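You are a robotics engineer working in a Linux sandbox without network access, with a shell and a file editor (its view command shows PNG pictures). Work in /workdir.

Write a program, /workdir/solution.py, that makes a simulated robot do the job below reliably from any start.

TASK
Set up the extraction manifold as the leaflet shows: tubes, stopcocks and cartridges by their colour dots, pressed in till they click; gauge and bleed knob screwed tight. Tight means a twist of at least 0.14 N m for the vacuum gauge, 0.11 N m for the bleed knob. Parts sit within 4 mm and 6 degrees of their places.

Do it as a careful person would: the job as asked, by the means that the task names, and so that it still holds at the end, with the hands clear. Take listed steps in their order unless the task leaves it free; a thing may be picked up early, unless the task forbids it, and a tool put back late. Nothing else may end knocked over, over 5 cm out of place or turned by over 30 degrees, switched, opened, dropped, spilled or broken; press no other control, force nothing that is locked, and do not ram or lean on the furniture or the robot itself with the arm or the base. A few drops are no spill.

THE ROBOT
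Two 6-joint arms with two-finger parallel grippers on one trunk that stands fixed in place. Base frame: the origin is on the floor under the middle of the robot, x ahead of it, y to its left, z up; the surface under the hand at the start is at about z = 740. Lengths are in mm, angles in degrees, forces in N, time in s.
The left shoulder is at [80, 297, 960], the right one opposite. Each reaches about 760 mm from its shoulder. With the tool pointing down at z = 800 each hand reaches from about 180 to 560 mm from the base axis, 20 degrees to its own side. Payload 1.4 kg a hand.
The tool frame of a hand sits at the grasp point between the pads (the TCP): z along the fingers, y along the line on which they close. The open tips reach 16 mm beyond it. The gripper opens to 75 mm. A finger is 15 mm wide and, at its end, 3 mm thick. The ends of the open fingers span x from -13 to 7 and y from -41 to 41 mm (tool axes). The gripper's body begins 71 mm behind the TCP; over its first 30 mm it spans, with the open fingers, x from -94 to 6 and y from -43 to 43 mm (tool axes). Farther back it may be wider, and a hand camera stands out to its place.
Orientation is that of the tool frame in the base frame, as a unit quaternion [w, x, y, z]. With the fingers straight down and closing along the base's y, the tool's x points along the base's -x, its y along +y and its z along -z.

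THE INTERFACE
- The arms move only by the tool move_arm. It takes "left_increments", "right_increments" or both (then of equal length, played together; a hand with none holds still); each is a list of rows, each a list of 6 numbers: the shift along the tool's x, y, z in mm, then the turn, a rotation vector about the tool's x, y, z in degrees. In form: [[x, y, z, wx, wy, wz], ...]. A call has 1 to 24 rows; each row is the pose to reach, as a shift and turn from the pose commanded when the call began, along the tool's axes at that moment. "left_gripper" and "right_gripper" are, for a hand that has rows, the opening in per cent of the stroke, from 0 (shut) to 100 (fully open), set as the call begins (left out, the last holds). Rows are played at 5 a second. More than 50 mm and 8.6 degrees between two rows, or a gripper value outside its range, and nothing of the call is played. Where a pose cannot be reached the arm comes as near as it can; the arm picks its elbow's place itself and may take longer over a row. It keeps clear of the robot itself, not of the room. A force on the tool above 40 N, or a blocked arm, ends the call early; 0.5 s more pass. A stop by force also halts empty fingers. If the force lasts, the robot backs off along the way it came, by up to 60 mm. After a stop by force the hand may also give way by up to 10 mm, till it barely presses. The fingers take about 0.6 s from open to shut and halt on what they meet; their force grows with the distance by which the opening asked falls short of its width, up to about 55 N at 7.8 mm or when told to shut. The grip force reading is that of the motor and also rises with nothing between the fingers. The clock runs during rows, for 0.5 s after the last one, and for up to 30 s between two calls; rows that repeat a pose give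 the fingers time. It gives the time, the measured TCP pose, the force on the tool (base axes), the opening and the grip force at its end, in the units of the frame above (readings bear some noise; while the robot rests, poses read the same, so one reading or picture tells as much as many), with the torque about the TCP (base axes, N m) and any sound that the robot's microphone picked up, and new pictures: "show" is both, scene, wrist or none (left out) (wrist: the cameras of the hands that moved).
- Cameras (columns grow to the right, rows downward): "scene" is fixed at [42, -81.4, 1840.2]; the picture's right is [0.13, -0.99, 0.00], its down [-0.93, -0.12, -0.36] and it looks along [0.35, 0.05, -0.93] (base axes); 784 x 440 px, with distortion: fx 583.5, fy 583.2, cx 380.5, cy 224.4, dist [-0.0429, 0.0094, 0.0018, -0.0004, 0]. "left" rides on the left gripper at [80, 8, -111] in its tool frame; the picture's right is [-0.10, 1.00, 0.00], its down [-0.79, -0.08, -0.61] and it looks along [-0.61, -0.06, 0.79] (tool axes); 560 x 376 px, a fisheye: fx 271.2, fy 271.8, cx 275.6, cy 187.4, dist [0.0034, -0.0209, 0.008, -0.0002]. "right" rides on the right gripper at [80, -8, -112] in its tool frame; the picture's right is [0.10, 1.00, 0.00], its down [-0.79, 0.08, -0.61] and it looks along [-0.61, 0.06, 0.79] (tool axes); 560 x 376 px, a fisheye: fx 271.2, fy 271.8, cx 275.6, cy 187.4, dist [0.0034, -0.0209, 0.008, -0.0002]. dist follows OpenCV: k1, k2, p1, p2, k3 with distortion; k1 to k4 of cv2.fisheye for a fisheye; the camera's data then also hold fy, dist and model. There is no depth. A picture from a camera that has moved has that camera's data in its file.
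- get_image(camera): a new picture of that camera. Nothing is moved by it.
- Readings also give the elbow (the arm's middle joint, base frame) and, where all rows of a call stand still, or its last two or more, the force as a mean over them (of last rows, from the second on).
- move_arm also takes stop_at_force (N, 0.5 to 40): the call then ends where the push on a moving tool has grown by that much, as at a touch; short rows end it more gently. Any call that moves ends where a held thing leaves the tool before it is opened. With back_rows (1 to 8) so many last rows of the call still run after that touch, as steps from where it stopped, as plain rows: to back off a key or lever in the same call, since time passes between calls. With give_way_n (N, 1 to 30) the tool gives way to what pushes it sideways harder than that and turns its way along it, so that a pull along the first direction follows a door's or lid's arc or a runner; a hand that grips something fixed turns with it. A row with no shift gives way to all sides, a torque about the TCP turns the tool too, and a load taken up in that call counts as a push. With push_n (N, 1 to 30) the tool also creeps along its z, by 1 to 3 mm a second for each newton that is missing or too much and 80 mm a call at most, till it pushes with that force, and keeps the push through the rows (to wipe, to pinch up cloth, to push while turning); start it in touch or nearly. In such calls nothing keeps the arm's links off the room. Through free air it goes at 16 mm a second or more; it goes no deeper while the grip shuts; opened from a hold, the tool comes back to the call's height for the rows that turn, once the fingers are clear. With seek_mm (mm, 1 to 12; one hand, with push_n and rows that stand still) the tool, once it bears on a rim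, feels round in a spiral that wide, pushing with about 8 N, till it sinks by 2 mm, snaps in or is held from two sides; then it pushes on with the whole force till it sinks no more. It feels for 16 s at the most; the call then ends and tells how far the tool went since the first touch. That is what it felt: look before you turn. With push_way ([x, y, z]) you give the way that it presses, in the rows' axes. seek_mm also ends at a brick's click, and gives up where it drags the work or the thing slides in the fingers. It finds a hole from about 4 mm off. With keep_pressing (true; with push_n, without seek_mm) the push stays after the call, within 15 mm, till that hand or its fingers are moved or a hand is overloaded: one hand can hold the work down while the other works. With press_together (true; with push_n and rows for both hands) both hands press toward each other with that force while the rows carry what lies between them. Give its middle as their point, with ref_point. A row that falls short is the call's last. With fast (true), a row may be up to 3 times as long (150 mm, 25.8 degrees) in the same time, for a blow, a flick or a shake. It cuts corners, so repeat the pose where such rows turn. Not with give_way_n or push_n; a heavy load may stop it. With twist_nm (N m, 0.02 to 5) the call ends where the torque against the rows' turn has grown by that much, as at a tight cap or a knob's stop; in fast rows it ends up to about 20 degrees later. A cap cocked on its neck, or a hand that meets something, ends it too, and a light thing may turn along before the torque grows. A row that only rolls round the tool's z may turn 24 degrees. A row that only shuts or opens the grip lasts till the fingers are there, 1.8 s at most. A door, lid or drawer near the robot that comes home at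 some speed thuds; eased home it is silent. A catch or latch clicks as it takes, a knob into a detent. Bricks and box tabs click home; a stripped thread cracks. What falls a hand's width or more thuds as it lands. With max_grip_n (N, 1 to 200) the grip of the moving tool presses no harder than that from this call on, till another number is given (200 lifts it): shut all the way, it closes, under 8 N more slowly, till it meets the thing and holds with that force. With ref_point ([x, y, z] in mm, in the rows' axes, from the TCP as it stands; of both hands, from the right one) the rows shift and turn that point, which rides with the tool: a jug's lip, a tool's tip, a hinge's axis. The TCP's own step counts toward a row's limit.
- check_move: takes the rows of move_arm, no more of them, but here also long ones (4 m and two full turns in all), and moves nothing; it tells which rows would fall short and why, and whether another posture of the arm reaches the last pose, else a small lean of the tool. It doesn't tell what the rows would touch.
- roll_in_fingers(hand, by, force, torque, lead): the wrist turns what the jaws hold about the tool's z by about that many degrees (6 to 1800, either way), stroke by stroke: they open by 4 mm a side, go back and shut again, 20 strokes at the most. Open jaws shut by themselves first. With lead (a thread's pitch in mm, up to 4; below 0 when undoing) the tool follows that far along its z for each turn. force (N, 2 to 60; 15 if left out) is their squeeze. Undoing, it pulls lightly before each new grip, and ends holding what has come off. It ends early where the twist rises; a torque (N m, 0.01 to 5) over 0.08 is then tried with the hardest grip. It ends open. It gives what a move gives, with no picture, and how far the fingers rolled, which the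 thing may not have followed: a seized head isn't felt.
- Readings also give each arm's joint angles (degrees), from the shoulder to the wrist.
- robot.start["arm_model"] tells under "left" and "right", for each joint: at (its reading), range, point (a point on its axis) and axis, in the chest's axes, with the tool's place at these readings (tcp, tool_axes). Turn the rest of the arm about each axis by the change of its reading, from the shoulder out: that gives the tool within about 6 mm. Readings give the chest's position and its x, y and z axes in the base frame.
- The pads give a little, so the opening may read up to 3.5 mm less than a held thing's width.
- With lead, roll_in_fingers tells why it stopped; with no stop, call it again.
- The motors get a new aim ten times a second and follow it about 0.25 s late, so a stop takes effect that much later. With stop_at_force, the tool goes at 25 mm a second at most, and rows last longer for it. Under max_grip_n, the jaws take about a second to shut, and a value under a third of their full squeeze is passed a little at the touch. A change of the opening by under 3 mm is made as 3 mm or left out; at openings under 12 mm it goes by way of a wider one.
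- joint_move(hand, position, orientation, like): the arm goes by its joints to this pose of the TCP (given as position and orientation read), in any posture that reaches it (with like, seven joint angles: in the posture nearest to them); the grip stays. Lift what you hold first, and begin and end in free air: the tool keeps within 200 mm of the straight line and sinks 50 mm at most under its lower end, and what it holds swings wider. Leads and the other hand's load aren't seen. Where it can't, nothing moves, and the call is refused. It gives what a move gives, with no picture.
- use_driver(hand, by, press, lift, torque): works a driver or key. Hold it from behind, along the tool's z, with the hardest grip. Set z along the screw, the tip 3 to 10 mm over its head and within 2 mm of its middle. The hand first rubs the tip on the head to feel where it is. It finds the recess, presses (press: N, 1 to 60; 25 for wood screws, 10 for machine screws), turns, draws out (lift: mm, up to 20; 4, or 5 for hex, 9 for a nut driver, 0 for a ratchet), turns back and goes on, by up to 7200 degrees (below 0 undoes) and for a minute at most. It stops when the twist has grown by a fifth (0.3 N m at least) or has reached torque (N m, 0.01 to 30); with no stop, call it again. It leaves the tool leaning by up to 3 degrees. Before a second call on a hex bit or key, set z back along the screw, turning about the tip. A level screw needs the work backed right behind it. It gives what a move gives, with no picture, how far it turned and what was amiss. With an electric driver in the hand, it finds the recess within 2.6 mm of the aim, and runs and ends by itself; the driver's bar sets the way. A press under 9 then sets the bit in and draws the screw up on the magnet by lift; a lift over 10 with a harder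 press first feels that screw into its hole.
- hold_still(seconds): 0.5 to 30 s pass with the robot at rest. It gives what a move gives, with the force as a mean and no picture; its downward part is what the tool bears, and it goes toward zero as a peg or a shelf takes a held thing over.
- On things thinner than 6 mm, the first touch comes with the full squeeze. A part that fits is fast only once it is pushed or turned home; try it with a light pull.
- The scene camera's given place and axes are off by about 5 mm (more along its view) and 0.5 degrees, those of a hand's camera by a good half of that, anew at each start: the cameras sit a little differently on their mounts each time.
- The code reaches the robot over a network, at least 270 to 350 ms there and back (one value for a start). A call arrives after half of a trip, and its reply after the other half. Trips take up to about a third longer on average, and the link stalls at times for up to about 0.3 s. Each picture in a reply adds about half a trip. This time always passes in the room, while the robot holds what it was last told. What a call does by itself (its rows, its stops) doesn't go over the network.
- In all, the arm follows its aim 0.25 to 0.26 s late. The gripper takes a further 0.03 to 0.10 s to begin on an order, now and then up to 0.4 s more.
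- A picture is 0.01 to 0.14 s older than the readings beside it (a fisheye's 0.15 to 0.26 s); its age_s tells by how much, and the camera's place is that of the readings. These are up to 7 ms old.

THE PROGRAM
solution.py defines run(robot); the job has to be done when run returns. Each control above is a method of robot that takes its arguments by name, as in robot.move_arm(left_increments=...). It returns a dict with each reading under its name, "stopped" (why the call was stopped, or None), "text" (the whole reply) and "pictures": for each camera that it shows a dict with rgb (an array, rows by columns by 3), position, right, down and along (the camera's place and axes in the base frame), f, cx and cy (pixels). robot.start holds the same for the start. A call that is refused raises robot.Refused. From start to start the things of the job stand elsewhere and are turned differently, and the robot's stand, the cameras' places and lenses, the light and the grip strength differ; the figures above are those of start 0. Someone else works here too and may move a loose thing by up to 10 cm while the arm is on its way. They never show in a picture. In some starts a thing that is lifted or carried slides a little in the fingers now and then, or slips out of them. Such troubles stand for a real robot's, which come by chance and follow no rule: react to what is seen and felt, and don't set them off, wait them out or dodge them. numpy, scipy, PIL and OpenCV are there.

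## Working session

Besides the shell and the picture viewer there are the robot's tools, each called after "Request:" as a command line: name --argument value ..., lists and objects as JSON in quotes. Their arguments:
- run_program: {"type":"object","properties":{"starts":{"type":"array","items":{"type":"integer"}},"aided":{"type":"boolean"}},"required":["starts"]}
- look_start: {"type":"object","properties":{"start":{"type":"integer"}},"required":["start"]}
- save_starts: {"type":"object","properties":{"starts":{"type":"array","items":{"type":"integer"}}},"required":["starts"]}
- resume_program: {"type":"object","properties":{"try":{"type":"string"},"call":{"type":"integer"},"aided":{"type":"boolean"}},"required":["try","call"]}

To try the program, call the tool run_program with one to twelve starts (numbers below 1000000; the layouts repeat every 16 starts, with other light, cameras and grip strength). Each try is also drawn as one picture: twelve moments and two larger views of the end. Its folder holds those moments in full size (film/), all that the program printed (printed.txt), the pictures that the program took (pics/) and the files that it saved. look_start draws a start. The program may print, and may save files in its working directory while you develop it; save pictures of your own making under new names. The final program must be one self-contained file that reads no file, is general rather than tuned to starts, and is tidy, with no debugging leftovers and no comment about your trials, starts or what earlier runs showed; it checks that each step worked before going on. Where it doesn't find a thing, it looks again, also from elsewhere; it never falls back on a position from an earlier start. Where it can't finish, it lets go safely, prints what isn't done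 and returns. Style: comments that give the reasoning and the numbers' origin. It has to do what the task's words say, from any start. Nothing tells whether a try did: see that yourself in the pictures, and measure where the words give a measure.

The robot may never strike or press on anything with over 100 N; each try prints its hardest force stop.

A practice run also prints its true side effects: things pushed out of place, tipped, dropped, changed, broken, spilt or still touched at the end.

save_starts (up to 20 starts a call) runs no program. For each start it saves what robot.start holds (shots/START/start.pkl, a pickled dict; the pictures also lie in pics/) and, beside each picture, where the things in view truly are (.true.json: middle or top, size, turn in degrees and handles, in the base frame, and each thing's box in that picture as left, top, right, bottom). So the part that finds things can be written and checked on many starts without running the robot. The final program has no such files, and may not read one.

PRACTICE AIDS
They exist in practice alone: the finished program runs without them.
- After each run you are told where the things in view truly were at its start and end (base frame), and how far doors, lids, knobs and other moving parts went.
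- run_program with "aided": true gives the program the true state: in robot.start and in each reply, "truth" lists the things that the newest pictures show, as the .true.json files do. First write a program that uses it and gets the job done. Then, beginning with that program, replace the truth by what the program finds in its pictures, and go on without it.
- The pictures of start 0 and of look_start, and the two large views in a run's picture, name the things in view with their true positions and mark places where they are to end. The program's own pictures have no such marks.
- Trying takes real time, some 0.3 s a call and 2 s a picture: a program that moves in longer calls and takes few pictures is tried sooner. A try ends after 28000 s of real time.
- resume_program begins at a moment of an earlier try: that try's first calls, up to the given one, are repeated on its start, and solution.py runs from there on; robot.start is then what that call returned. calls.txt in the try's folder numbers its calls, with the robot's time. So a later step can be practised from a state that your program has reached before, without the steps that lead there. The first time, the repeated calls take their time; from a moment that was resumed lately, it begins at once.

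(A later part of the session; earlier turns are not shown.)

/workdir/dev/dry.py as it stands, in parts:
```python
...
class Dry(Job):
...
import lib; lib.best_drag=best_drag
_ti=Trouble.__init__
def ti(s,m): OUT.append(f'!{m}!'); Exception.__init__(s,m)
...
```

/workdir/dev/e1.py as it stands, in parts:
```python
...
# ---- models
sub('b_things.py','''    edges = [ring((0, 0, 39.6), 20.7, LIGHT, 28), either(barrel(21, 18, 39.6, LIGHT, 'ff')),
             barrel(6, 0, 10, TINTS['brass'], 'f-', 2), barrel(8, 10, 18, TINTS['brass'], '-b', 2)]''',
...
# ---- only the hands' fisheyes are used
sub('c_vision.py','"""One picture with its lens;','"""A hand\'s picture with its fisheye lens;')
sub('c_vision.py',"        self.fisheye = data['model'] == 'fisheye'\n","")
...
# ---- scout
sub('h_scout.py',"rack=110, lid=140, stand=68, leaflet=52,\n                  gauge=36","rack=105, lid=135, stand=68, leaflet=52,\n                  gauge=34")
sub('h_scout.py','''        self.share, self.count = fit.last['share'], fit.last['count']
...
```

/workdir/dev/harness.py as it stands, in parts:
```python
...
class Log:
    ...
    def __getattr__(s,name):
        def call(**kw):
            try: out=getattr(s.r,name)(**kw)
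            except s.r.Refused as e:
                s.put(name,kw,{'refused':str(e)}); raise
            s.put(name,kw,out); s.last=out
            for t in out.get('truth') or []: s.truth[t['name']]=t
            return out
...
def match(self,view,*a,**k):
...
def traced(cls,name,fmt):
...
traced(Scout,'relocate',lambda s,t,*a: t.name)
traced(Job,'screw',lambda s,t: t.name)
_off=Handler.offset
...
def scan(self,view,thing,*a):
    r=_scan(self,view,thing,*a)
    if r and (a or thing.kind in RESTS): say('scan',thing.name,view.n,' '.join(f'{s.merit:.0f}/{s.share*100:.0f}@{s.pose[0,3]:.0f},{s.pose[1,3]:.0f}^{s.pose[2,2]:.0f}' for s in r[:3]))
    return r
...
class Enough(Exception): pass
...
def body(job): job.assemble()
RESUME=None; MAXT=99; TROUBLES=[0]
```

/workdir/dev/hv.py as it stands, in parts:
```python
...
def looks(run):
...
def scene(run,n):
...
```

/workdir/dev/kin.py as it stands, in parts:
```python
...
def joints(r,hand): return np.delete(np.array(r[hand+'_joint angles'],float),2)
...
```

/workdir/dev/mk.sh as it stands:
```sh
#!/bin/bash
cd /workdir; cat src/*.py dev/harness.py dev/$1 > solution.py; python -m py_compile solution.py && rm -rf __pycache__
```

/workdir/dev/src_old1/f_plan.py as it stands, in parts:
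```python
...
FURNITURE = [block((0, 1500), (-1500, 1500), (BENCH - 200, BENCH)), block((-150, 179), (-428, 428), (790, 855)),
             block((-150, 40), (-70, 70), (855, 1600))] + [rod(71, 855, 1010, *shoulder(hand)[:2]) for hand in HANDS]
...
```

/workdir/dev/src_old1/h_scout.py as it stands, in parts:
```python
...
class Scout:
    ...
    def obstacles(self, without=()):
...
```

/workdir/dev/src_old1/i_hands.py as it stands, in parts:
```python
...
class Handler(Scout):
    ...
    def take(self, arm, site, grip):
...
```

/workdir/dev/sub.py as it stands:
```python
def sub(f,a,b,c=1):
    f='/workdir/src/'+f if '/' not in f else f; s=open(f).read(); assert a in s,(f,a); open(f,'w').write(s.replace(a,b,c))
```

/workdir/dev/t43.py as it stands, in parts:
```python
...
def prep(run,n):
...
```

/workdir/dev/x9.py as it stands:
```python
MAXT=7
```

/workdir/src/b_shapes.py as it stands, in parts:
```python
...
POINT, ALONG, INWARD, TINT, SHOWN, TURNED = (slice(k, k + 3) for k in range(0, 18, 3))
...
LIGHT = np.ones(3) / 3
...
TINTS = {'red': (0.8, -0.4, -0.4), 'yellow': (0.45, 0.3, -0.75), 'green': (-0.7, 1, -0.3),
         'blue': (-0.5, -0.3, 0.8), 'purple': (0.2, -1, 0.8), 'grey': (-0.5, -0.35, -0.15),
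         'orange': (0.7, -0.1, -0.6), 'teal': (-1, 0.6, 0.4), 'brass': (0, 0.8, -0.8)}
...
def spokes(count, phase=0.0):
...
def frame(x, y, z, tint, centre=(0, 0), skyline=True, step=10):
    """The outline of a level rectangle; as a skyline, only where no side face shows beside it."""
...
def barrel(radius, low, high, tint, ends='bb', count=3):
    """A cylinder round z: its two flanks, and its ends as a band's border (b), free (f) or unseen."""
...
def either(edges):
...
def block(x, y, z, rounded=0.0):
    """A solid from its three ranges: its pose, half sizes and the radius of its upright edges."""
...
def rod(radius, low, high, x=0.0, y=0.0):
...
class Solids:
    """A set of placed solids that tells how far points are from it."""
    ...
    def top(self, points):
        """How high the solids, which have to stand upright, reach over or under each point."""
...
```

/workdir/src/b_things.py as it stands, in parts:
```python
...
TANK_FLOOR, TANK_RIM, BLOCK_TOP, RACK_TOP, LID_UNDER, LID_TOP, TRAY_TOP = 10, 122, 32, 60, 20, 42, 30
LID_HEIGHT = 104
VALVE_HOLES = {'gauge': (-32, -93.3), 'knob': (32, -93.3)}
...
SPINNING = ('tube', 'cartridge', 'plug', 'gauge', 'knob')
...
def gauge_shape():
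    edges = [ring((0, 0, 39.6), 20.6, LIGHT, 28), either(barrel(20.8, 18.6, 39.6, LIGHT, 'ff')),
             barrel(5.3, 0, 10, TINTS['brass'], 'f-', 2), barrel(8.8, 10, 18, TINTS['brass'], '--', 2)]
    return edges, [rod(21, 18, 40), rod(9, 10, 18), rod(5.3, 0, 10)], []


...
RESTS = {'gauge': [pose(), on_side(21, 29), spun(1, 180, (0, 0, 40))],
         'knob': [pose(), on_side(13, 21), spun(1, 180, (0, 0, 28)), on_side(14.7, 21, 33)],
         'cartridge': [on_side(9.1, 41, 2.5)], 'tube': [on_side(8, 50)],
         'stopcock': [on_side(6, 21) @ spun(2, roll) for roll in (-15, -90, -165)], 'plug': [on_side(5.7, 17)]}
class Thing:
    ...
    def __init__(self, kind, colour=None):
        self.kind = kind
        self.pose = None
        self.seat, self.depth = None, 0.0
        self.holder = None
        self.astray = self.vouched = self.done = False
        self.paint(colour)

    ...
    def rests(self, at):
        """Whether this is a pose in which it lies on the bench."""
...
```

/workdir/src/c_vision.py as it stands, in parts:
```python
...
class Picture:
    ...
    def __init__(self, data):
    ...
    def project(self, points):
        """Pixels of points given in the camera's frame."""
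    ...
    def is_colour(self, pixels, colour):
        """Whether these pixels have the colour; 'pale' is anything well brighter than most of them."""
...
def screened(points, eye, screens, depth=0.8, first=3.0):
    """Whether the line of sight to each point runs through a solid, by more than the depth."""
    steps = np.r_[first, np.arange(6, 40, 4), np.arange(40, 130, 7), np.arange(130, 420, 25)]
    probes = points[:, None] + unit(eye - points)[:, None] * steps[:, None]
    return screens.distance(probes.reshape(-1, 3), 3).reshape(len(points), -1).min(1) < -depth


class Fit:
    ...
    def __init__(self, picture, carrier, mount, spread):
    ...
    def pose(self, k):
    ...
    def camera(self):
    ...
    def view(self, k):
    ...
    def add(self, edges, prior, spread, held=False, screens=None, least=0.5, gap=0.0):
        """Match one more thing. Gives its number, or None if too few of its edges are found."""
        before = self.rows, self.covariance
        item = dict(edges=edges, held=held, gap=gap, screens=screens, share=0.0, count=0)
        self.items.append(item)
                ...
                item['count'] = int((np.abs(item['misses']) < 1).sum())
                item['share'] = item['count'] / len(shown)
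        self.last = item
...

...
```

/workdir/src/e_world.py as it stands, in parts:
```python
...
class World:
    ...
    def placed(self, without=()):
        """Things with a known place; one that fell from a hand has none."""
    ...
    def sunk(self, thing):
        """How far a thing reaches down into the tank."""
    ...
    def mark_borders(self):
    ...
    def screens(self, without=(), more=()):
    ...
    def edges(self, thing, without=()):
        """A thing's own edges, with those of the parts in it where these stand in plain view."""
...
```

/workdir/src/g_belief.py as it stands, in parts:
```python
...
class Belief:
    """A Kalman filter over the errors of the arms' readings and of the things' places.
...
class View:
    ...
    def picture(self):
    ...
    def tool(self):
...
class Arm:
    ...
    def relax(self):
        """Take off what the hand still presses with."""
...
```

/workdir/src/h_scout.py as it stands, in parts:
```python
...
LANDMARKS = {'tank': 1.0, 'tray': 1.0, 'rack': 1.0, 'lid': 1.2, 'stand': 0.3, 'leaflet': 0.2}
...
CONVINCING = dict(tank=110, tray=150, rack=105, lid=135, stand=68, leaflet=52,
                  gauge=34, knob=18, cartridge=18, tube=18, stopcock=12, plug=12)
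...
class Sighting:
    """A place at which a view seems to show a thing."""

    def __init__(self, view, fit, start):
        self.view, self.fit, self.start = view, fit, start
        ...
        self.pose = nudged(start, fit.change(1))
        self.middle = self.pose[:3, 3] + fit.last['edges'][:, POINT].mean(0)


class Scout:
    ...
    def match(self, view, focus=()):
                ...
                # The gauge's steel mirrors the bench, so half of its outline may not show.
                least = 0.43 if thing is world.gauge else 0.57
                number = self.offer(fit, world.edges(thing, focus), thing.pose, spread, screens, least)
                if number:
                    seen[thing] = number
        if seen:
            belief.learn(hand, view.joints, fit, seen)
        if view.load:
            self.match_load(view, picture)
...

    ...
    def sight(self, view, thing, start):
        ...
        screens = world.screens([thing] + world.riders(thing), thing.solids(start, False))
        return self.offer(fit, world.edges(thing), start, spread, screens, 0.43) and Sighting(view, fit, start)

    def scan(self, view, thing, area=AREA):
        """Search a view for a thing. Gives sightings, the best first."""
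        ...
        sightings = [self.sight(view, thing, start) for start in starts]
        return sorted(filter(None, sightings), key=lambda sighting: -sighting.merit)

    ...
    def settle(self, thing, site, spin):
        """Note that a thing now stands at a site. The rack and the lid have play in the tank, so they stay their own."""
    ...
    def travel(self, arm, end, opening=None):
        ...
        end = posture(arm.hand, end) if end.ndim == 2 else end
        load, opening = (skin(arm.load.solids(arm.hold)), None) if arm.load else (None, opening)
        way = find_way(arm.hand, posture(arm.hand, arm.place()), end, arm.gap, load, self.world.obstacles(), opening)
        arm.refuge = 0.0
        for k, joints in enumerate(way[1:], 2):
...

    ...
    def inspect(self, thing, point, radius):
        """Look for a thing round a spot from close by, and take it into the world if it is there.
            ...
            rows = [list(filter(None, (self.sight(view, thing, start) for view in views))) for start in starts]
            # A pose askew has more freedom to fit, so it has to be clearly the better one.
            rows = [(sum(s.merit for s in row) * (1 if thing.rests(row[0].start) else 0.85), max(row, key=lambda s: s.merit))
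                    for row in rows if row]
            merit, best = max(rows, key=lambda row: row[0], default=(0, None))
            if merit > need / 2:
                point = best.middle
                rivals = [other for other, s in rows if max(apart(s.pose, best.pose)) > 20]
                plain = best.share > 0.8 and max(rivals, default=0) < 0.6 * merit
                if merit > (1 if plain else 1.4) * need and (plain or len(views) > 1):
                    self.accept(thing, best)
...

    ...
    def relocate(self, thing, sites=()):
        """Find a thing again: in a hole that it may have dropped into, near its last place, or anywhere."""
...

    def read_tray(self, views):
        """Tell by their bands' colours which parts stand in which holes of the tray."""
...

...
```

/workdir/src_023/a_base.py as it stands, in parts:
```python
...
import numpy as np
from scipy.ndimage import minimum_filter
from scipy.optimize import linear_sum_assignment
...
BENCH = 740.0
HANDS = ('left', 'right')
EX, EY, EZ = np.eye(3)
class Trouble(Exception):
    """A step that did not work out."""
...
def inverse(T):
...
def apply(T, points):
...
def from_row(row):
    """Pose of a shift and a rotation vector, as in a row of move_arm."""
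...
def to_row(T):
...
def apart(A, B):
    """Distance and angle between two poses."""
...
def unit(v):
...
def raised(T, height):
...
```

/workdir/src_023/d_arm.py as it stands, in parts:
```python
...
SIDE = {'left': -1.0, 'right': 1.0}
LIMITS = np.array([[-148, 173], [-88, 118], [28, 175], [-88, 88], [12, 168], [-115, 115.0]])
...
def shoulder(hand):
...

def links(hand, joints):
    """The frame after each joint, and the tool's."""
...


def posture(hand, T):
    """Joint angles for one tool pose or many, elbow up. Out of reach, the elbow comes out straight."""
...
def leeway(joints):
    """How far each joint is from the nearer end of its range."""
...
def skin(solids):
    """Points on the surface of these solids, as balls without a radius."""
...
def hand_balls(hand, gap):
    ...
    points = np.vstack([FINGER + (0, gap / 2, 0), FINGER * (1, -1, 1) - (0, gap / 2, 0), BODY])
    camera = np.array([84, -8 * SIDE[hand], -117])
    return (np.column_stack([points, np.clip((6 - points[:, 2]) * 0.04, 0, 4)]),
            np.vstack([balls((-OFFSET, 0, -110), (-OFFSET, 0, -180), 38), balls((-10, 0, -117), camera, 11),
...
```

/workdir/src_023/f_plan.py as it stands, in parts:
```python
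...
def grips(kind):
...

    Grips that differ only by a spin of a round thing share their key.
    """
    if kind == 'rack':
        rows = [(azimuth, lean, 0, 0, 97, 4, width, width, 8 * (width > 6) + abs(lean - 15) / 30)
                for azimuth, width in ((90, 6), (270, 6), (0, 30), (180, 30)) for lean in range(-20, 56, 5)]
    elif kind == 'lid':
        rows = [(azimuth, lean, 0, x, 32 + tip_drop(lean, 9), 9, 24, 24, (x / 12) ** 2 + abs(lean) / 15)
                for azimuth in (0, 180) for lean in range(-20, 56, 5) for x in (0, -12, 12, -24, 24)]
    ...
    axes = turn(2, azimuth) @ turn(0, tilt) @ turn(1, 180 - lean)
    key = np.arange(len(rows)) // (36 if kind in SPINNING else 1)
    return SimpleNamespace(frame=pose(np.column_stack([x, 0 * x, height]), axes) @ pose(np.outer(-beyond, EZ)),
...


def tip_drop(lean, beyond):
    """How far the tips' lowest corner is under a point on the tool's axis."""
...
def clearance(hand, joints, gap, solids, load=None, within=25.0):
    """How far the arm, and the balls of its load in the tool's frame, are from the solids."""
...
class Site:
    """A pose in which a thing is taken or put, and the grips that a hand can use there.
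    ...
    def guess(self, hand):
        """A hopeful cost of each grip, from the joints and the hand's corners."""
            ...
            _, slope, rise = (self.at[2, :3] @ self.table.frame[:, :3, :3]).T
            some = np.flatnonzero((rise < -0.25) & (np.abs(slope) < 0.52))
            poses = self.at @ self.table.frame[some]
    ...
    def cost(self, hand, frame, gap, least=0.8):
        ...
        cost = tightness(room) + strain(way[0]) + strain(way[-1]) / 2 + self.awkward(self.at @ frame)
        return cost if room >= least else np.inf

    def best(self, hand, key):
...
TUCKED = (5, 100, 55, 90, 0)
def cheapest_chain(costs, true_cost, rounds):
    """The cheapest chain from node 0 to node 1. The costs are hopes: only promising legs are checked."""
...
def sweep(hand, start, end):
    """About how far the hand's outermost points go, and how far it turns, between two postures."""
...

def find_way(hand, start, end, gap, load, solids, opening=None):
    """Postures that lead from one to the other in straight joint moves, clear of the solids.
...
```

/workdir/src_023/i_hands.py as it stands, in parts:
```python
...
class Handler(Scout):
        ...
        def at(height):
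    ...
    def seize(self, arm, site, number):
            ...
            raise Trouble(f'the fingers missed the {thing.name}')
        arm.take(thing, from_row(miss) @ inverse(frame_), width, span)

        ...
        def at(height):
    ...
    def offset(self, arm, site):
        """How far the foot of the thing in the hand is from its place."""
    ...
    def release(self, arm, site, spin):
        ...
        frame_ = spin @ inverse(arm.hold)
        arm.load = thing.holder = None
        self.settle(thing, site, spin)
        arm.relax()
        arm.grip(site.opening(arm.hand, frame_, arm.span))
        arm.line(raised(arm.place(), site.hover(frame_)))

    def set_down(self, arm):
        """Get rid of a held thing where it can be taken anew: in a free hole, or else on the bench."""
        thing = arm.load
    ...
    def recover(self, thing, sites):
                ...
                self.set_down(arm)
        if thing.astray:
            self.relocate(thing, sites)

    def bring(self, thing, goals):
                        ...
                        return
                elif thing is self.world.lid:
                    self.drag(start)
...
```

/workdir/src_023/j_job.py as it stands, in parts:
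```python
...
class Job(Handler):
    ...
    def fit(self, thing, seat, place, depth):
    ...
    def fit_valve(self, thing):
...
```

View /workdir/v/a.png

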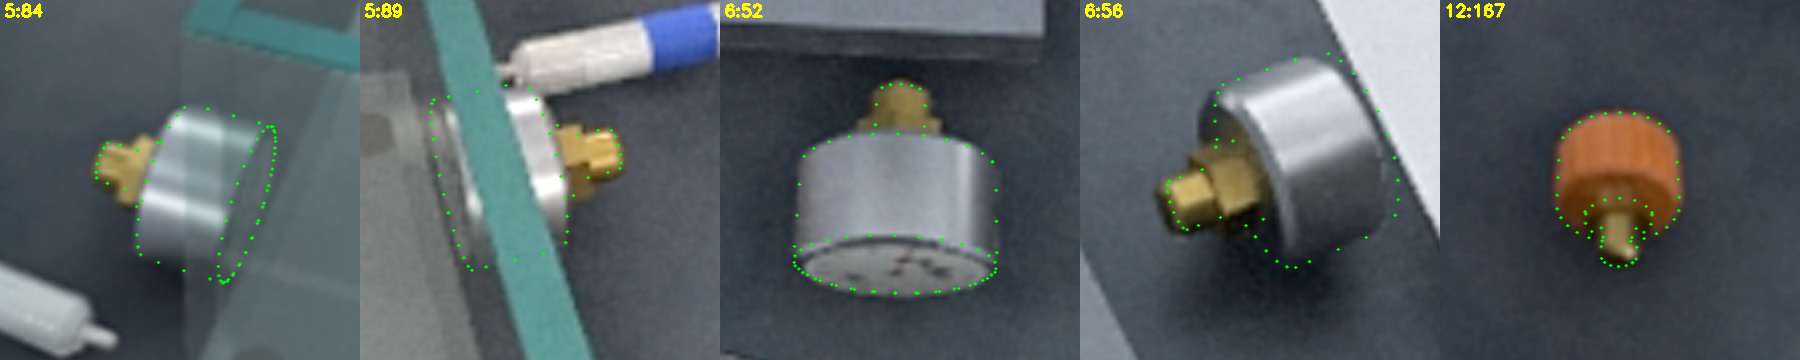

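```bash
cd /workdir/dev; export OMP_NUM_THREADS=1; cat > e2.py <<'E'
from sub import sub
sub('b_things.py','''either(barrel(20.8, 18.6, 39.6, LIGHT, 'ff')),
             barrel(5.3, 0, 10, TINTS['brass'], 'f-', 2), barrel(8.8, 10, 18, TINTS['brass'], '--', 2)]''','''either(barrel(20.7, 18.9, 39.2, LIGHT, 'ff')),
             barrel(5.5, 0, 10, TINTS['brass'], 'f-'), barrel(9.3, 10, 18, TINTS['brass'], '--')]''')
sub('b_things.py',"rod(9, 10, 18), rod(5.3, 0, 10)]","rod(9, 10, 18), rod(5.5, 0, 10)]")
sub('h_scout.py','''    def __init__(self, view, fit, start):''','''    def __init__(self, thing, view, fit, start):''')
sub('h_scout.py','''        self.middle = self.pose[:3, 3] + fit.last['edges'][:, POINT].mean(0)
''','''        self.middle = apply(self.pose, thing.edges[:, POINT].mean(0))
        # The valve parts are nearly as round as balls; it is the brass stem that tells how they lie.
        if thing.kind in VALVE_HOLES:
            stem = apply(inverse(view.camera()) @ self.pose, np.outer((2, 5.5, 9), EZ))
            self.merit += 5 * fit.picture.is_colour(fit.picture.project(stem), 'yellow').sum()
        # Between two poses of one thing, missing edges weigh more; and one askew has more freedom to fit.
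        self.rank = self.merit * self.share ** 2 * (1 if thing.rests(start) else 0.75)
''')
sub('h_scout.py','and Sighting(view, fit, start)','and Sighting(thing, view, fit, start)')
sub('h_scout.py','key=lambda sighting: -sighting.merit)','key=lambda sighting: -sighting.rank)')
sub('h_scout.py','''            # A pose askew has more freedom to fit, so it has to be clearly the better one.
            rows = [(sum(s.merit for s in row) * (1 if thing.rests(row[0].start) else 0.85), max(row, key=lambda s: s.merit))
                    for row in rows if row]
            merit, best = max(rows, key=lambda row: row[0], default=(0, None))
            if merit > need / 2:
                point = best.middle
                rivals = [other for other, s in rows if max(apart(s.pose, best.pose)) > 20]
                plain = best.share > 0.8 and max(rivals, default=0) < 0.6 * merit
''','''            rows = [(sum(s.rank for s in row), sum(s.merit for s in row), max(row, key=lambda s: s.rank)) for row in rows if row]
            rank, merit, best = max(rows, key=lambda row: row[0], default=(0, 0, None))
            if merit > need / 2:
                point = best.middle
                plain = best.share > 0.78 and all(other < 0.6 * rank or max(apart(s.pose, best.pose)) < 20 for other, _, s in rows)
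''')
# unnoticed moves
sub('h_scout.py','''                if number:
                    seen[thing] = number
''','''                if number:
                    seen[thing], thing.missed = number, 0
                elif thing.kind in LANDMARKS and fit.last['share'] < 0.4 and fit.last['shown'] > 0.6 * CONVINCING[thing.kind]:
                    thing.missed += 1
''')
sub('c_vision.py',"share=0.0, count=0)","share=0.0, count=0, shown=0)")
sub('c_vision.py',"item['share'] = item['count'] / len(shown)","item['share'], item['shown'] = item['count'] / len(shown), len(shown)")
sub('b_things.py','''        self.holder = None
''','''        self.holder, self.missed = None, 0
''')
sub('h_scout.py','''    def read_tray(self, views):''','''    def catch_up(self):
        """Find large things again that two pictures in a row should have shown: someone may have moved them."""
        for thing in self.world.placed():
            if thing.missed > 1 and not thing.depth and thing is not self.world.leaflet:
                self.inspect(thing, thing.pose[:3, 3], 250)
                # If it is only hard to see, this is not to happen after every other picture.
                thing.missed = -6

    def read_tray(self, views):''')
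sub('i_hands.py','''        if thing.astray:
            self.relocate(thing, sites)
''','''        self.catch_up()
        if thing.astray:
            self.relocate(thing, sites)
''')
# bench release
sub('i_hands.py','''        arm.load = thing.holder = None
        self.settle(thing, site, spin)
        arm.relax()
''','''        arm.relax()
        if site.seat is None:
            site.local = pose(self.offset(arm, site) * (1, 1, 0)) @ site.local
        arm.load = thing.holder = None
        self.settle(thing, site, spin)
''')
sub('f_plan.py',"for lean in range(-20, 56, 5)]\n    elif kind == 'lid'","for lean in range(-60, 76, 5)]\n    elif kind == 'lid'")
sub('f_plan.py','''        return cost if room >= least else np.inf
''','''        if self.seat is None:
            eye = apply(links(hand, way[-1])[6], camera_place(hand))
            cost += 3 * screened((self.own.low.min(0) + self.own.high.max(0))[None] / 2, eye, self.others, -2, 25)[0]
        return cost if room >= least else np.inf
''')
sub('d_arm.py','''def links(hand, joints):''','''def camera_place(hand):
    return np.array([84, -8 * SIDE[hand], -117])


def links(hand, joints):''')
sub('d_arm.py',"    camera = np.array([84, -8 * SIDE[hand], -117])\n    return (np.col","    camera = camera_place(hand)\n    return (np.col")
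# carrying
s=open('/workdir/src/f_plan.py').read()
s=s[:s.index('def find_way(')]+'''def harm_of_a_fall(world, thing, hold):
    """A function of tool poses: how bad it is if the thing falls there. Worst is high up or over the tank."""
    large = [t for t in world.placed([world.leaflet]) if t.kind not in RESTS or t.seat]
    T, half, _ = block((-118, 118), (-45, 45), (0, TANK_RIM))
    solids = Solids(FURNITURE[:2] + [s for t in large for s in t.solids()] + [(world.tank.pose @ T, half, 0)])
    cells = np.moveaxis(np.mgrid[0:1000:8, -1000:1000:8], 0, -1)
    heights = maximum_filter(solids.top(cells) - BENCH, 7 if thing.kind in RESTS else 3)
    own = Solids(thing.solids(pose()))
    corners = apply(hold, list(itertools.product(*zip(own.low.min(0), own.high.max(0)))))

    def harm(poses):
        points = corners @ np.swapaxes(poses[..., :3, :3], -1, -2) + poses[..., None, :3, 3]
        index = np.clip(np.rint((points[..., :2] - cells[0, 0]) / 8).astype(int), 0, np.array(heights.shape) - 1)
        return 1.5 * ((points[..., 2].min(-1) - BENCH) / 100) ** 2 + heights[index[..., 0], index[..., 1]].max(-1) / 25

    return harm


def find_way(hand, start, end, gap, solids, opening=None, load=None, harm=None):
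    """Postures that lead from one to the other in straight joint moves, clear of the solids.

    The shortest chain through a few postures above both ends is tried; a leg that comes too near
    to something is struck out. The margin shrinks toward the ends, to what they have themselves.
    The fingers take their new opening as the last leg begins. A load goes low over the open bench
    where it can, as a person would carry glassware.
    """
    def room(joints, gaps):
        return min(clearance(hand, joints, some, solids, load, 50) for some in gaps)

    def spare(joints, gaps):
        place = links(hand, joints)[6][:3, 3]
        return room(joints, gaps) - min(margin, *[own - 1 + growth * np.linalg.norm(place - T[:3, 3]) for T, own in ends])

    def true_cost(a, b):
        length, share = sweep(hand, vias[a], vias[b])[0] + 1, 0.0
        while share < 1:
            gaps = [gap] if b != 1 or opening is None else [opening] + [gap] * bool(share * length < 60)
            free = spare(vias[a] + (vias[b] - vias[a]) * share, gaps)
            if free < 0:
                return np.inf
            share += max(free, 5) / length
        return costs[a, b]

    ends = [(links(hand, joints)[6], room(joints, [some])) for joints, some in ((start, gap), (end, opening or gap))]
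    high, low = [np.r_[joints[0], TUCKED] for joints in (start, end)], []
    for (T, _), height, back in itertools.product(ends, (35, 70, 120, 180, 250), (0, 0.6, 1.5)):
        inward = unit((shoulder(hand) - T[:3, 3]) * (1, 1, 0))
        high.append(posture(hand, pose(height * (EZ + back * inward)) @ T))
    lowest, highest = sorted(T[2, 3] + 15 for T, _ in ends)
    for share, level, radius in itertools.product((0, 0.5, 1), (lowest, highest + 10), (80, 170)) if harm else ():
        T = links(hand, start + (end - start) * share)[6]
        low += list(posture(hand, pose(radius * spokes(8, share) + (level - T[2, 3]) * EZ) @ T))
    random = np.random.default_rng(0)
    for nodes, margin, growth, extra in [(high + low, 22, 0.12, 0)] * bool(low) + [(high, 22, 0.12, 0), (high, 12, 0.12, 1), (high, 5, 0.02, 2)]:
        vias = np.vstack([nodes] + [nodes + random.normal(0, (6, 6, 6, 15, 15, 25), np.shape(nodes)) for _ in range(extra)])
        vias = np.vstack([start, end] + [via for via in np.clip(vias, LIMITS[:, 0] + 4, LIMITS[:, 1] - 4) if spare(via, [gap]) > 0])
        costs = np.linalg.norm((vias[:, None] - vias) * (8, 8, 7, 4, 3, 2), axis=2) + 30
        if harm:
            poses = links(hand, np.moveaxis(np.linspace(vias[:, None], vias[None], 9), -1, 0))[6]
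            harms = harm(poses)
            costs += 40 + (np.linalg.norm(np.diff(poses[..., :3, 3], axis=0), axis=-1) * (harms[1:] + harms[:-1]) / 2).sum(0)
        chain = cheapest_chain(costs, true_cost, 400)
        if chain:
            return vias[chain]
    raise Trouble('there is no free way for the arm')
'''
open('/workdir/src/f_plan.py','w').write(s)
sub('a_base.py','import minimum_filter','import maximum_filter, minimum_filter')
sub('h_scout.py','''        load, opening = (skin(arm.load.solids(arm.hold)), None) if arm.load else (None, opening)
        way = find_way(arm.hand, posture(arm.hand, arm.place()), end, arm.gap, load, self.world.obstacles(), opening)
''','''        opening = None if arm.load else opening
        load = (skin(arm.load.solids(arm.hold)), harm_of_a_fall(self.world, arm.load, arm.hold)) if arm.load else ()
        way = find_way(arm.hand, posture(arm.hand, arm.place()), end, arm.gap, self.world.obstacles(), opening, *load)
''')
E
python e2.py; python t43.py | cut -c1-130 | tail -10
python - <<'E'
s=open('dry.py').read()
s=s.replace("_ti=Trouble.__init__","""_fw=find_way
WAYS=[]
def find_way(hand,start,end,gap,solids,opening=None,load=None,harm=None):
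    t=time.time(); w=_fw(hand,start,end,gap,solids,opening,load,harm)
    if harm:
        P=np.array([links(hand,a+(b-a)*s)[6] for a,b in zip(w,w[1:]) for s in np.linspace(0,1,15)]); z=np.array([apply(T,load[:,:3])[:,2].min()-BENCH for T in P]); WAYS.append((P,z))
        if VERB: OUT.append(f'<{len(w)-1}l z{z.max():.0f} {time.time()-t:.0f}s>')
    return w
VERB=1; lib.find_way=find_way
_ti=Trouble.__init__""")
open('dry.py','w').write(s)
E
python dry.py 5 > o1.txt 2>&1 & python dry.py 8 > o2.txt 2>&1; wait; cat o1.txt o2.txt
```

```text
5 84 gauge  0.6s
5 89 gauge 23/48@483,-25,761^-0.00h173 9/55@468,119,794^-1.00h1 0.4s
6 52 gauge 41/65@233,-371,760^0.01h-170 19/43@240,-370,760^-1.00h-31 10/50@218,-374,759^1.00h-101 0.2s
6 56 gauge 27/54@230,-371,761^0.00h-170 26/53@231,-373,761^-0.00h-162 0.2s
2 66 gauge 43/83@534,-275,759^1.00h-131 27/65@548,-243,764^0.01h-114 0.5s
12 167 knob 30/64@282,14,754^1.00h149 32/57@283,15,753^0.00h62 20/71@289,25,753^-0.00h-128 0.2s
12 177 knob 40/95@283,15,753^-0.00h62 14/60@290,17,753^0.00h134 8/56@283,17,751^0.54h70 0.2s
12 128 knob 46/81@311,-484,753^-1.00h40 19/88@309,-480,751^0.54h118 24/53@309,-483,754^-0.00h111 0.2s
2 140 knob 26/100@206,-373,754^1.00h124 27/86@206,-381,750^0.54h89 15/62@209,-380,751^0.54h123 0.2s
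2 148 knob 24/100@206,-373,754^1.00h54 24/80@207,-381,750^0.55h106 22/74@205,-381,750^0.54h75 0.2s
5 gau:l40h30 <5l z82 0s> screw:r60@-30 kno:r35h22 <4l z98 0s> screw:l40@0 | rac:r15 <3l z157 0s> | tub:l30 <7l z356 2s> tub:r60 <5l z225 1s> tub:l35 <6l z155 1s> tub:l20 <3l z156 1s> tub:l15 <3l z155 3s> | car:l110t13h45(15)>bench[250.  41.]^0 <3l z304 1s> car:l65h58>tray <5l z113 1s> lid:r0 <2l z161 1s> | plu:l35 <3l z193 1s> sto:l35 <5l z194 1s> sto:l30 <3l z195 1s> sto:l25 <2l z194 1s> sto:l20 <3l z194 1s> sto:l20 <2l z194 0s> | car:l40h45 <4l z221 1s> car:l35h45 <2l z196 0s> car:l35h45 <2l z196 1s> car:l35h45 <2l z196 0s> car:l35h45 <2l z196 0s> | [33s 389 calls 2489 rows]
8 gau:r20h30 <1l z57 0s> screw:r100@40 kno:r140h18>bench[330.  57.]^0 <3l z57 0s> kno:l60h22 <3l z87 0s> screw:r140@40 | rac:r25 <3l z162 1s> | tub:r60 <5l z154 2s> tub:r45 <3l z208 2s> tub:l45>rack <3l z155 3s> tub:r20 <1l z85 0s> tub:r40 <4l z165 1s> tub:r50 <4l z265 1s> | car:l-65h58>tray <2l z86 0s> lid:r30 <5l z172 1s> | plu:r15 <3l z194 1s> sto:r40 <4l z194 0s> sto:r50 <5l z194 0s> sto:r20 <2l z194 1s> sto:l50 <4l z194 1s> sto:r30 <3l z194 1s> | car:l70h70 <4l z221 1s> car:r60h45 <3l z196 1s> car:l60h45 <3l z196 1s> car:l55h45 <2l z221 1s> car:l50h45 <2l z196 0s> | [36s 408 calls 2697 rows]
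```

```bash
cd /workdir/dev; export OMP_NUM_THREADS=1; grep -c "harm_of_a_fall" ../src/*.py | grep -v ':0'; python - <<'E'
from sub import sub
sub('f_plan.py',"costs += 40 + (np","costs += 100 + (np")
sub('h_scout.py',"start, spread, screens, 0.43) and","start, spread, screens, 0.38) and")
E
cat > t45.py <<'E'
import dry, t43
from dry import *
for lay,run,n,kind,c in ((3,'023_start3',473,'lid',(528,-109)),(5,'023_start5',89,'gauge',(487,-18))):
    job,v=t43.prep(run,n); w=job.world; t=getattr(w,kind); t.astray=True; t.pose=pose((*c,900))
    s=job.scan(v,t,[(m-200,m+200) for m in c])[0]
    t.pose=s.pose; t.astray=False; t.depth=0 if t.rests(s.start) else w.sunk(t); w.mark_borders()
    j=Dry(lay); j.world=w; j.belief.world=w; j.belief=Belief(w)
    for a in j.arms.values(): a.belief=j.belief
    OUT.clear()
    try:
        if kind=='lid': j.fit(t,w.tank,(0,0,LID_HEIGHT),TANK_RIM-LID_HEIGHT)
        else: j.fit_valve(t)
    except Trouble as e: pass
    print(kind,round(t.depth),to_row(inverse(w.tank.pose)@s.pose),' '.join(OUT))
E
python t45.py; (python dry.py 1 4 7 9 > o1.txt 2>&1 &  python dry.py 10 14 6 11 > o2.txt 2>&1; wait; cat o1.txt o2.txt | sed -e 's/ <[0-9]l z[01]\?[0-9]\?[0-9] [0-9]s>//g' -e 's/ <[0-9]l z2[0-2][0-9] [0-9]s>//g' | cut -c1-620)
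```

```text
../src/f_plan.py:1
../src/h_scout.py:1
lid 18 [ -0.1  -9.2 115.5 -14.8  -0.1   1. ] drag:rhookx-0L35t0[-77.3  -2.1] lid:l55 <2l z153 0s>
gauge 4 [-71.5  89.1  19.8  70.5  68.5 -70.5] gau:r-95h30(16)>bench[250.  29.]^0 <4l z160 1s> gau:l65h30 <3l z93 0s> screw:r50@-10
1 gau:r40h30 screw:l50@-10 kno:r30h22 screw:l40@0 | rac:r15 | tub:l30 tub:r25 tub:l35 tub:r20 tub:l15 <2l z280 2s> | car:l50h58>tray lid:r10 | plu:r5 sto:l15>tray sto:r15 sto:l15>tray sto:r15 sto:r15 sto:l15 sto:l15 | car:l40h45 car:r20h45 car:r25h45 car:l25h45 car:l25h45 | [31s 405 calls 2629 rows]
4 gau:l40h30 screw:l100@40 kno:r35h22 screw:r130@40 | rac:r35 | tub:l30 tub:r65(16) tub:l35 tub:l20 tub:l20 | car:l135h58(19)>bench[310.  86.]^0 car:l60h45>tray lid:r-10>bench[ 415. -360.]^1 lid:r40 | plu:r30 sto:l35 sto:l30 sto:l25 sto:l20 sto:l20 | car:l40h45 car:l40h45 car:l35h45 car:l35h45 car:l35h45 | [41s 395 calls 2458 rows]
7 gau:r20h30 screw:l50@-10 kno:l30h22 screw:l40@40 | rac:r15 | tub:l35 tub:r25 tub:l35 tub:r20 tub:l15 | car:l65h58>tray lid:r0 | plu:r5 sto:l40 sto:l35 sto:r15 sto:l25 sto:l15 | car:l45h45 car:r15h45 car:l35h45 car:r20h45 car:l35h45 | [30s 382 calls 2619 rows]
9 gau:r30t10h30 screw:r100@40 kno:r45h22 screw:r140@40 | rac:r25 | tub:r40 tub:r40 tub:l50 tub:r20 <3l z236 1s> tub:r35 <3l z239 1s> | car:l60h45>tray drag:rhookx-0L35t0[-180.    9.] lid:r-20 | plu:r15 sto:r25 sto:r35 sto:r20 sto:l35 sto:l30 | car:l60h45 car:l55h45 car:l50h45 car:l40h45 car:l40h45 | [26s 359 calls 2203 rows]
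10 gau:l30h30 screw:l100@40 kno:l30h22 screw:r130@40 | rac:r40 | tub:l40 tub:l20>tray tub:r55 tub:l55 tub:l30 tub:l30 | car:l-60h68(18)>tray lid:r45 | plu:r35 sto:l45 sto:l40 sto:l35 sto:l30 sto:l30 | car:l50h45 car:l45h45 car:l45h45 car:l55h45 car:l40h45 | [35s 375 calls 2245 rows]
14 gau:r30h30 screw:r100@40 kno:r30h22 screw:r140@40 | rac:r25 | tub:l45 tub:r55 tub:l45 tub:l30 tub:l25 <2l z316 3s> | car:l-90h45>bench[370. 326.]^0 car:l50h45>tray drag:rhookx-0L50t0[-192.  107.] lid:r-10 | plu:r20 sto:r50 sto:l45 sto:r30 sto:l35 sto:l25 | car:l55h45 car:l50h45 car:l45h45 car:l40h45 car:l35h45 | [36s 387 calls 2475 rows]
6 gau:r-95h30>bench[280.  44.]^0 gau:l65h30 screw:r100@40 kno:l35h22 screw:r140@40 | rac:r15 | tub:r50 tub:r40 tub:l55 tub:r35 tub:r45 <4l z265 2s> | car:l65h58>tray drag:rpinchx6L39t-12[-249.  -26.] lid:r0 | plu:r10 sto:r25 sto:r30 sto:r20 sto:r40 sto:r20 | car:l60h45 car:l55h45 car:l55h45 car:l45h45 car:l45h45 | [32s 383 calls 2381 rows]
11 gau:r25h30 screw:r100@40 kno:r25h22 screw:r140@40 | rac:r40 | tub:l45 tub:r65(18) tub:l50 tub:l30 tub:l40 | car:l105h68(22)>bench[380. 355.]^0 car:l65h58>tray drag:rhookx-0L45t0[-189.   17.] lid:r0>bench[340.   0.]^1 lid:l55 | plu:r30 sto:l50 sto:l45 sto:l40 sto:l35 sto:l30 | car:l55h45 car:l50h45 car:l45h45 car:l45h45 car:l40h45 | [36s 402 calls 2474 rows]
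```

```bash
cd /workdir/dev; export OMP_NUM_THREADS=1; python - <<'E'
from sub import sub
sub('f_plan.py',"97, 4, width, width, 8 *","97, 4, width, width + 8, 8 *")
sub('f_plan.py',"9, 24, 24, (x / 12)","9, 24, 34, (x / 12)")
sub('i_hands.py',"elif thing is self.world.lid:","elif thing is self.world.lid and start.own.high[:, 2].max() < BENCH + LID_TOP + 5:")
s=open('harness.py').read()
s=s.replace("            try: out=getattr(s.r,name)(**kw)","            if time.time()-T0>MAXS: raise Enough()\n            try: out=getattr(s.r,name)(**kw)").replace("RESUME=None; MAXT=99;","RESUME=None; MAXT=99; MAXS=1e9;")
s=s.replace("traced(Job,'screw'","traced(Scout,'inspect',lambda s,t,p,r: f'{t.name} {p[:2]} missed {t.missed}')\ntraced(Job,'screw'")
s=s.replace("{s.pose[0,3]:.0f},{s.pose[1,3]:.0f}^{s.pose[2,2]:.0f}","{s.middle[0]:.0f},{s.middle[1]:.0f}^{s.pose[2,2]:.1f}")
open('harness.py','w').write(s)
E
python t45.py
cat > t46.py <<'E'
# replay match() on logged looks: how often are large things "missed", and are confirms OK
from t43 import *
import sys
class B2(B):
    def spread(s,k,j=None): return s.v.r['spread']*1.6 if j is not None else np.array([1,1,.3,.1,.1,.4])
    def arrive(s,*a): pass
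    def loosen(s,*a,**k): pass
    def learn(s,*a): pass
for run in sys.argv[1:]:
    out=[]
    for n in looks(run):
        job,v=scene(run,n); job.belief=B2(); job.belief.v=v; v.joints=1; job.match_load=lambda *a:None
        w=job.world; near=[t for t in w.placed() if t.seat is None and t.kind in RESTS and np.linalg.norm(t.pose[:3,3]-v.tool()[:3,3])<80 and not v.load]
        fit,seen=job.match(v,near)
        out+=[f'{n}:{t.name}' for t in w.things if t.missed]+[f"{n}:[{t.kind[:3]} {fit.items[seen[t]-1]['share']*100:.0f}]" if t in seen else f'{n}:[{t.kind[:3]} NO]' for t in near]
    print(run,' '.join(out))
E
python t46.py 023_start8 023_start2 023_start12 > o1.txt 2>&1 & python t46.py 023_start15 022_start13 > o2.txt 2>&1; wait; cat o1.txt o2.txt
```

```text
lid 16 [ -0.1  -9.2 115.5 -14.8  -0.1   1. ] !no hand can bring the lid to its place!
gauge 4 [-71.5  89.1  19.8  70.5  68.5 -70.5] gau:r-95h30(16)>bench[250.  29.]^0 <4l z160 1s> gau:l65h30 <3l z93 0s> screw:r50@-10
023_start8 63:[gau NO] 65:[gau NO] 119:[kno NO] 121:[kno NO] 144:[kno 82] 156:[kno NO] 161:[kno 90] 173:[kno NO] 178:[kno 93] 180:[kno 83] 302:tray 304:tray 325:leaflet 406:[car 91] 408:[car 95]
023_start2 61:[gau 43] 70:[gau 59] 72:[gau 62] 136:[kno NO] 144:[kno NO] 151:[kno NO] 159:[kno NO] 167:[kno 57] 174:[kno NO] 182:[kno 62]
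023_start12 67:[gau 73] 67:[kno 74] 69:[gau 70] 69:[kno 75] 125:[kno NO] 130:[kno 78] 134:[kno 78] 136:[kno 67] 160:[kno 81] 174:[kno 62] 180:[kno 77] 182:[kno 81] 197:[kno 68] 203:[kno 84] 217:[kno 69]
023_start15 61:[gau 58] 147:[gau 62] 150:[gau 59] 263:[kno 86] 265:[kno 82] 586:[car 89] 588:[car 89] 651:rack 751:rack 878:rack
022_start13 65:[gau 72] 68:[gau 85] 70:[gau 71] 134:[kno 79] 136:[kno 80] 340:[car 100] 401:tray 406:rack 413:leaflet 435:leaflet 458:leaflet 542:rack
```

```bash
cd /workdir/dev; export OMP_NUM_THREADS=1; cat > t47.py <<'E'
from t43 import *
job,v=prep('023_start3',473); w=job.world; t=w.lid; t.astray=True; t.pose=pose((528,-109,900))
s=job.scan(v,t,[(m-200,m+200) for m in (528,-109)])[0]
t.pose=s.pose; t.astray=False; t.depth=w.sunk(t)
a=Site(w,t,None,t.pose,t.depth); b=Site(w,t,w.tank,pose((0,0,LID_HEIGHT)),18)
for h in HANDS:
    ga,gb=a.guess(h).min(1),b.guess(h).min(1); print(h,np.isfinite(ga).sum(),np.isfinite(gb).sum(),np.isfinite(ga+gb).sum())
    T=a.at@a.table.frame; J=posture(h,raised(T,a.lift)); k=leeway(J).min(1).argmax(); print(J[k],posture(h,T[k]),a.table.lean[k])
for n in (63,119):
    job,v=prep('023_start8',n); t=job.world.gauge if n<100 else job.world.knob; print(t.pose[:3,3],v.camera()[:3,3],screened(apply(t.pose,t.edges[:,POINT]),v.camera()[:3,3],job.world.screens([t])).mean())
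E
python t47.py; python mo.py 023_start8 3 0.45 63 119 302
```

```text
left 0 5 0
[ 40.8  72.2  13.8 101.7  76.4 -47.9] [ 40.8  74.7  13.8  99.2  76.4 -47.9] 5.0
right 0 57 0
[ 16.7  68.2  13.8 101.8  52.5 -71.5] [ 16.7  71.2  13.8  98.7  52.5 -71.5] 35.0
[ 317.9 -140.1  740. ] [ 213.7 -207.4  876.6] 0.9769230769230769
[ 401.9 -328.5  767.7] [ 257.9 -332.5  802.7] 1.0
```

View /workdir/v/a.png

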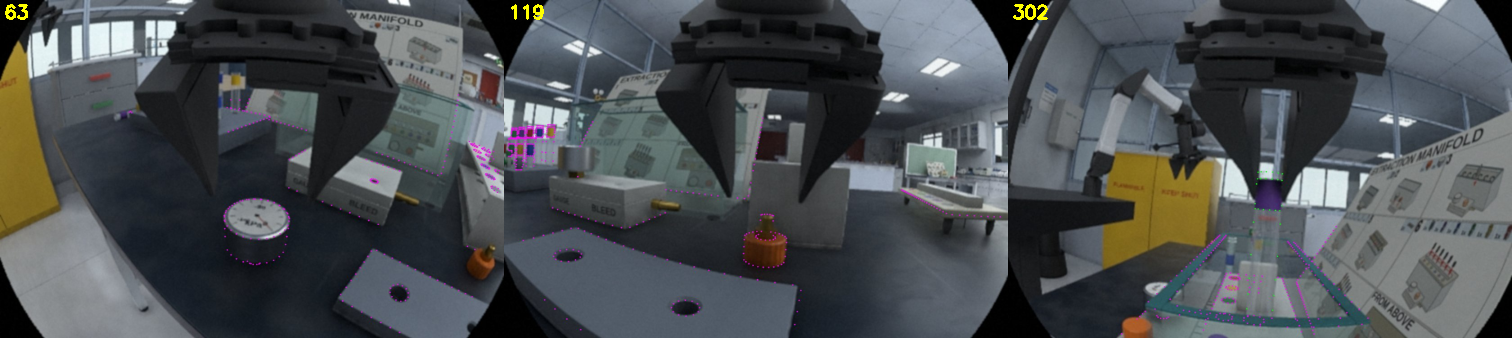

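```bash
cd /workdir/dev; export OMP_NUM_THREADS=1; python - <<'E'
from sub import sub
sub('c_vision.py',"    probes = points[:, None] + unit(eye - points)[:, None] * steps[:, None]\n","    steps = np.minimum(steps, np.linalg.norm(eye - points, axis=1)[:, None])\n    probes = points[:, None] + unit(eye - points)[:, None] * steps[..., None]\n")
sub('f_plan.py','''    Grips that differ only by a spin of a round thing share their key.
''','''    Grips that end in the same hold share their key: those that differ by a spin of a round thing,
    and those that are tilted against the lid's bar, which squares itself to the pads.
''')
sub('f_plan.py','''        rows = [(azimuth, lean, 0, x, 32 + tip_drop(lean, 9), 9, 24, 34, (x / 12) ** 2 + abs(lean) / 15)
                for azimuth in (0, 180) for lean in range(-20, 56, 5) for x in (0, -12, 12, -24, 24)]''',
'''        rows = [(azimuth, lean, tilt, x, 32 + tip_drop(lean, 9) + 0.28 * abs(tilt), 9, 24, 34 - abs(tilt) / 2.5,
                 (x / 12) ** 2 + abs(lean) / 15 + abs(tilt))
                for azimuth in (0, 180) for lean in range(-20, 56, 5) for x in (0, -12, 12, -24, 24) for tilt in (0, -7, 7, -14, 14)]''')
sub('f_plan.py',"(36 if kind in SPINNING else 1)","(36 if kind in SPINNING else 5 if kind == 'lid' else 1)")
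sub('f_plan.py','''            some = np.flatnonzero((rise < -0.25) & (np.abs(slope) < 0.52))''','''            may_tilt = self.thing.kind != 'lid' or self.at[2, 2] < 0.997
            some = np.flatnonzero((rise < -0.25) & (np.abs(slope) < 0.52) & (may_tilt | (self.table.tilt == 0)))''')
sub('i_hands.py','''        arm.take(thing, from_row(miss) @ inverse(frame_), width, span)''','''        if thing is self.world.lid:
            frame_ = table.frame[table.key == table.key[number]][0]
        arm.take(thing, from_row(miss) @ inverse(frame_), width, span)''')
sub('h_scout.py',"least = 0.43 if thing is world.gauge else 0.57","least = 0.43 if thing is world.gauge else 0.63 if thing.kind in RESTS else 0.57")
sub('h_scout.py',"fit.last['shown'] > 0.6 * CONVINCING[thing.kind]","fit.last['shown'] > 0.7 * CONVINCING[thing.kind]")
E
python t45.py; python t46.py 023_start8 023_start2 > o1.txt 2>&1 & python t46.py 023_start15 022_start13 > o2.txt 2>&1; wait; cat o1.txt o2.txt; python t43.py | cut -c1-110 | sed -n 6,9p
```

```text
lid 18 [ -0.1  -9.2 115.5 -14.8  -0.1   1. ] lid:r35t-14(18) <1l z149 0s>
gauge 4 [-71.5  89.1  19.8  70.5  68.5 -70.5] gau:r-95h30(15)>bench[ 444. -300.]^0 <2l z55 0s> gau:r-40h30 <4l z178 1s> screw:r50@-10
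023_start8 63:[gau 67] 65:[gau 59] 119:[kno NO] 121:[kno NO] 144:[kno 82] 156:[kno NO] 161:[kno 90] 173:[kno NO] 178:[kno 93] 180:[kno 83] 302:tray 304:tray 325:leaflet 406:[car 91] 408:[car 93]
023_start2 61:[gau 43] 70:[gau 59] 72:[gau 62] 136:[kno NO] 144:[kno NO] 151:[kno NO] 159:[kno NO] 167:[kno NO] 174:[kno NO] 182:[kno NO]
023_start15 61:[gau 58] 147:[gau 62] 150:[gau 57] 263:[kno 86] 265:[kno 82] 586:[car 89] 588:[car 89] 651:rack 751:rack 878:rack
022_start13 65:[gau 72] 68:[gau 85] 70:[gau 71] 134:[kno 86] 136:[kno 84] 340:[car 100] 401:tray 406:rack 413:leaflet 435:leaflet 458:leaflet
5 84 gauge 12/40@484,-27,762^-0.00h-176 0.6s
5 89 gauge 23/48@483,-25,761^-0.00h173 17/40@483,-20,763^-0.00h147 9/55@468,119,794^-1.00h1 0.5s
6 52 gauge 41/65@233,-371,760^0.01h-170 19/43@240,-370,760^-1.00h-31 10/50@218,-374,759^1.00h-101 0.2s
6 56 gauge 27/54@230,-371,761^0.00h-170 26/53@231,-373,761^-0.00h-162 0.2s
```

```bash
cd /workdir/dev; sed -i 's/else 0.63 if thing.kind in RESTS else 0.57/else 0.58/' ../src/h_scout.py; echo "MAXT=14; MAXS=4700" > x9.py; ./mk.sh x9.py; python -m pyflakes ../solution.py 2>/dev/null | head
```

```text
(no output)
```

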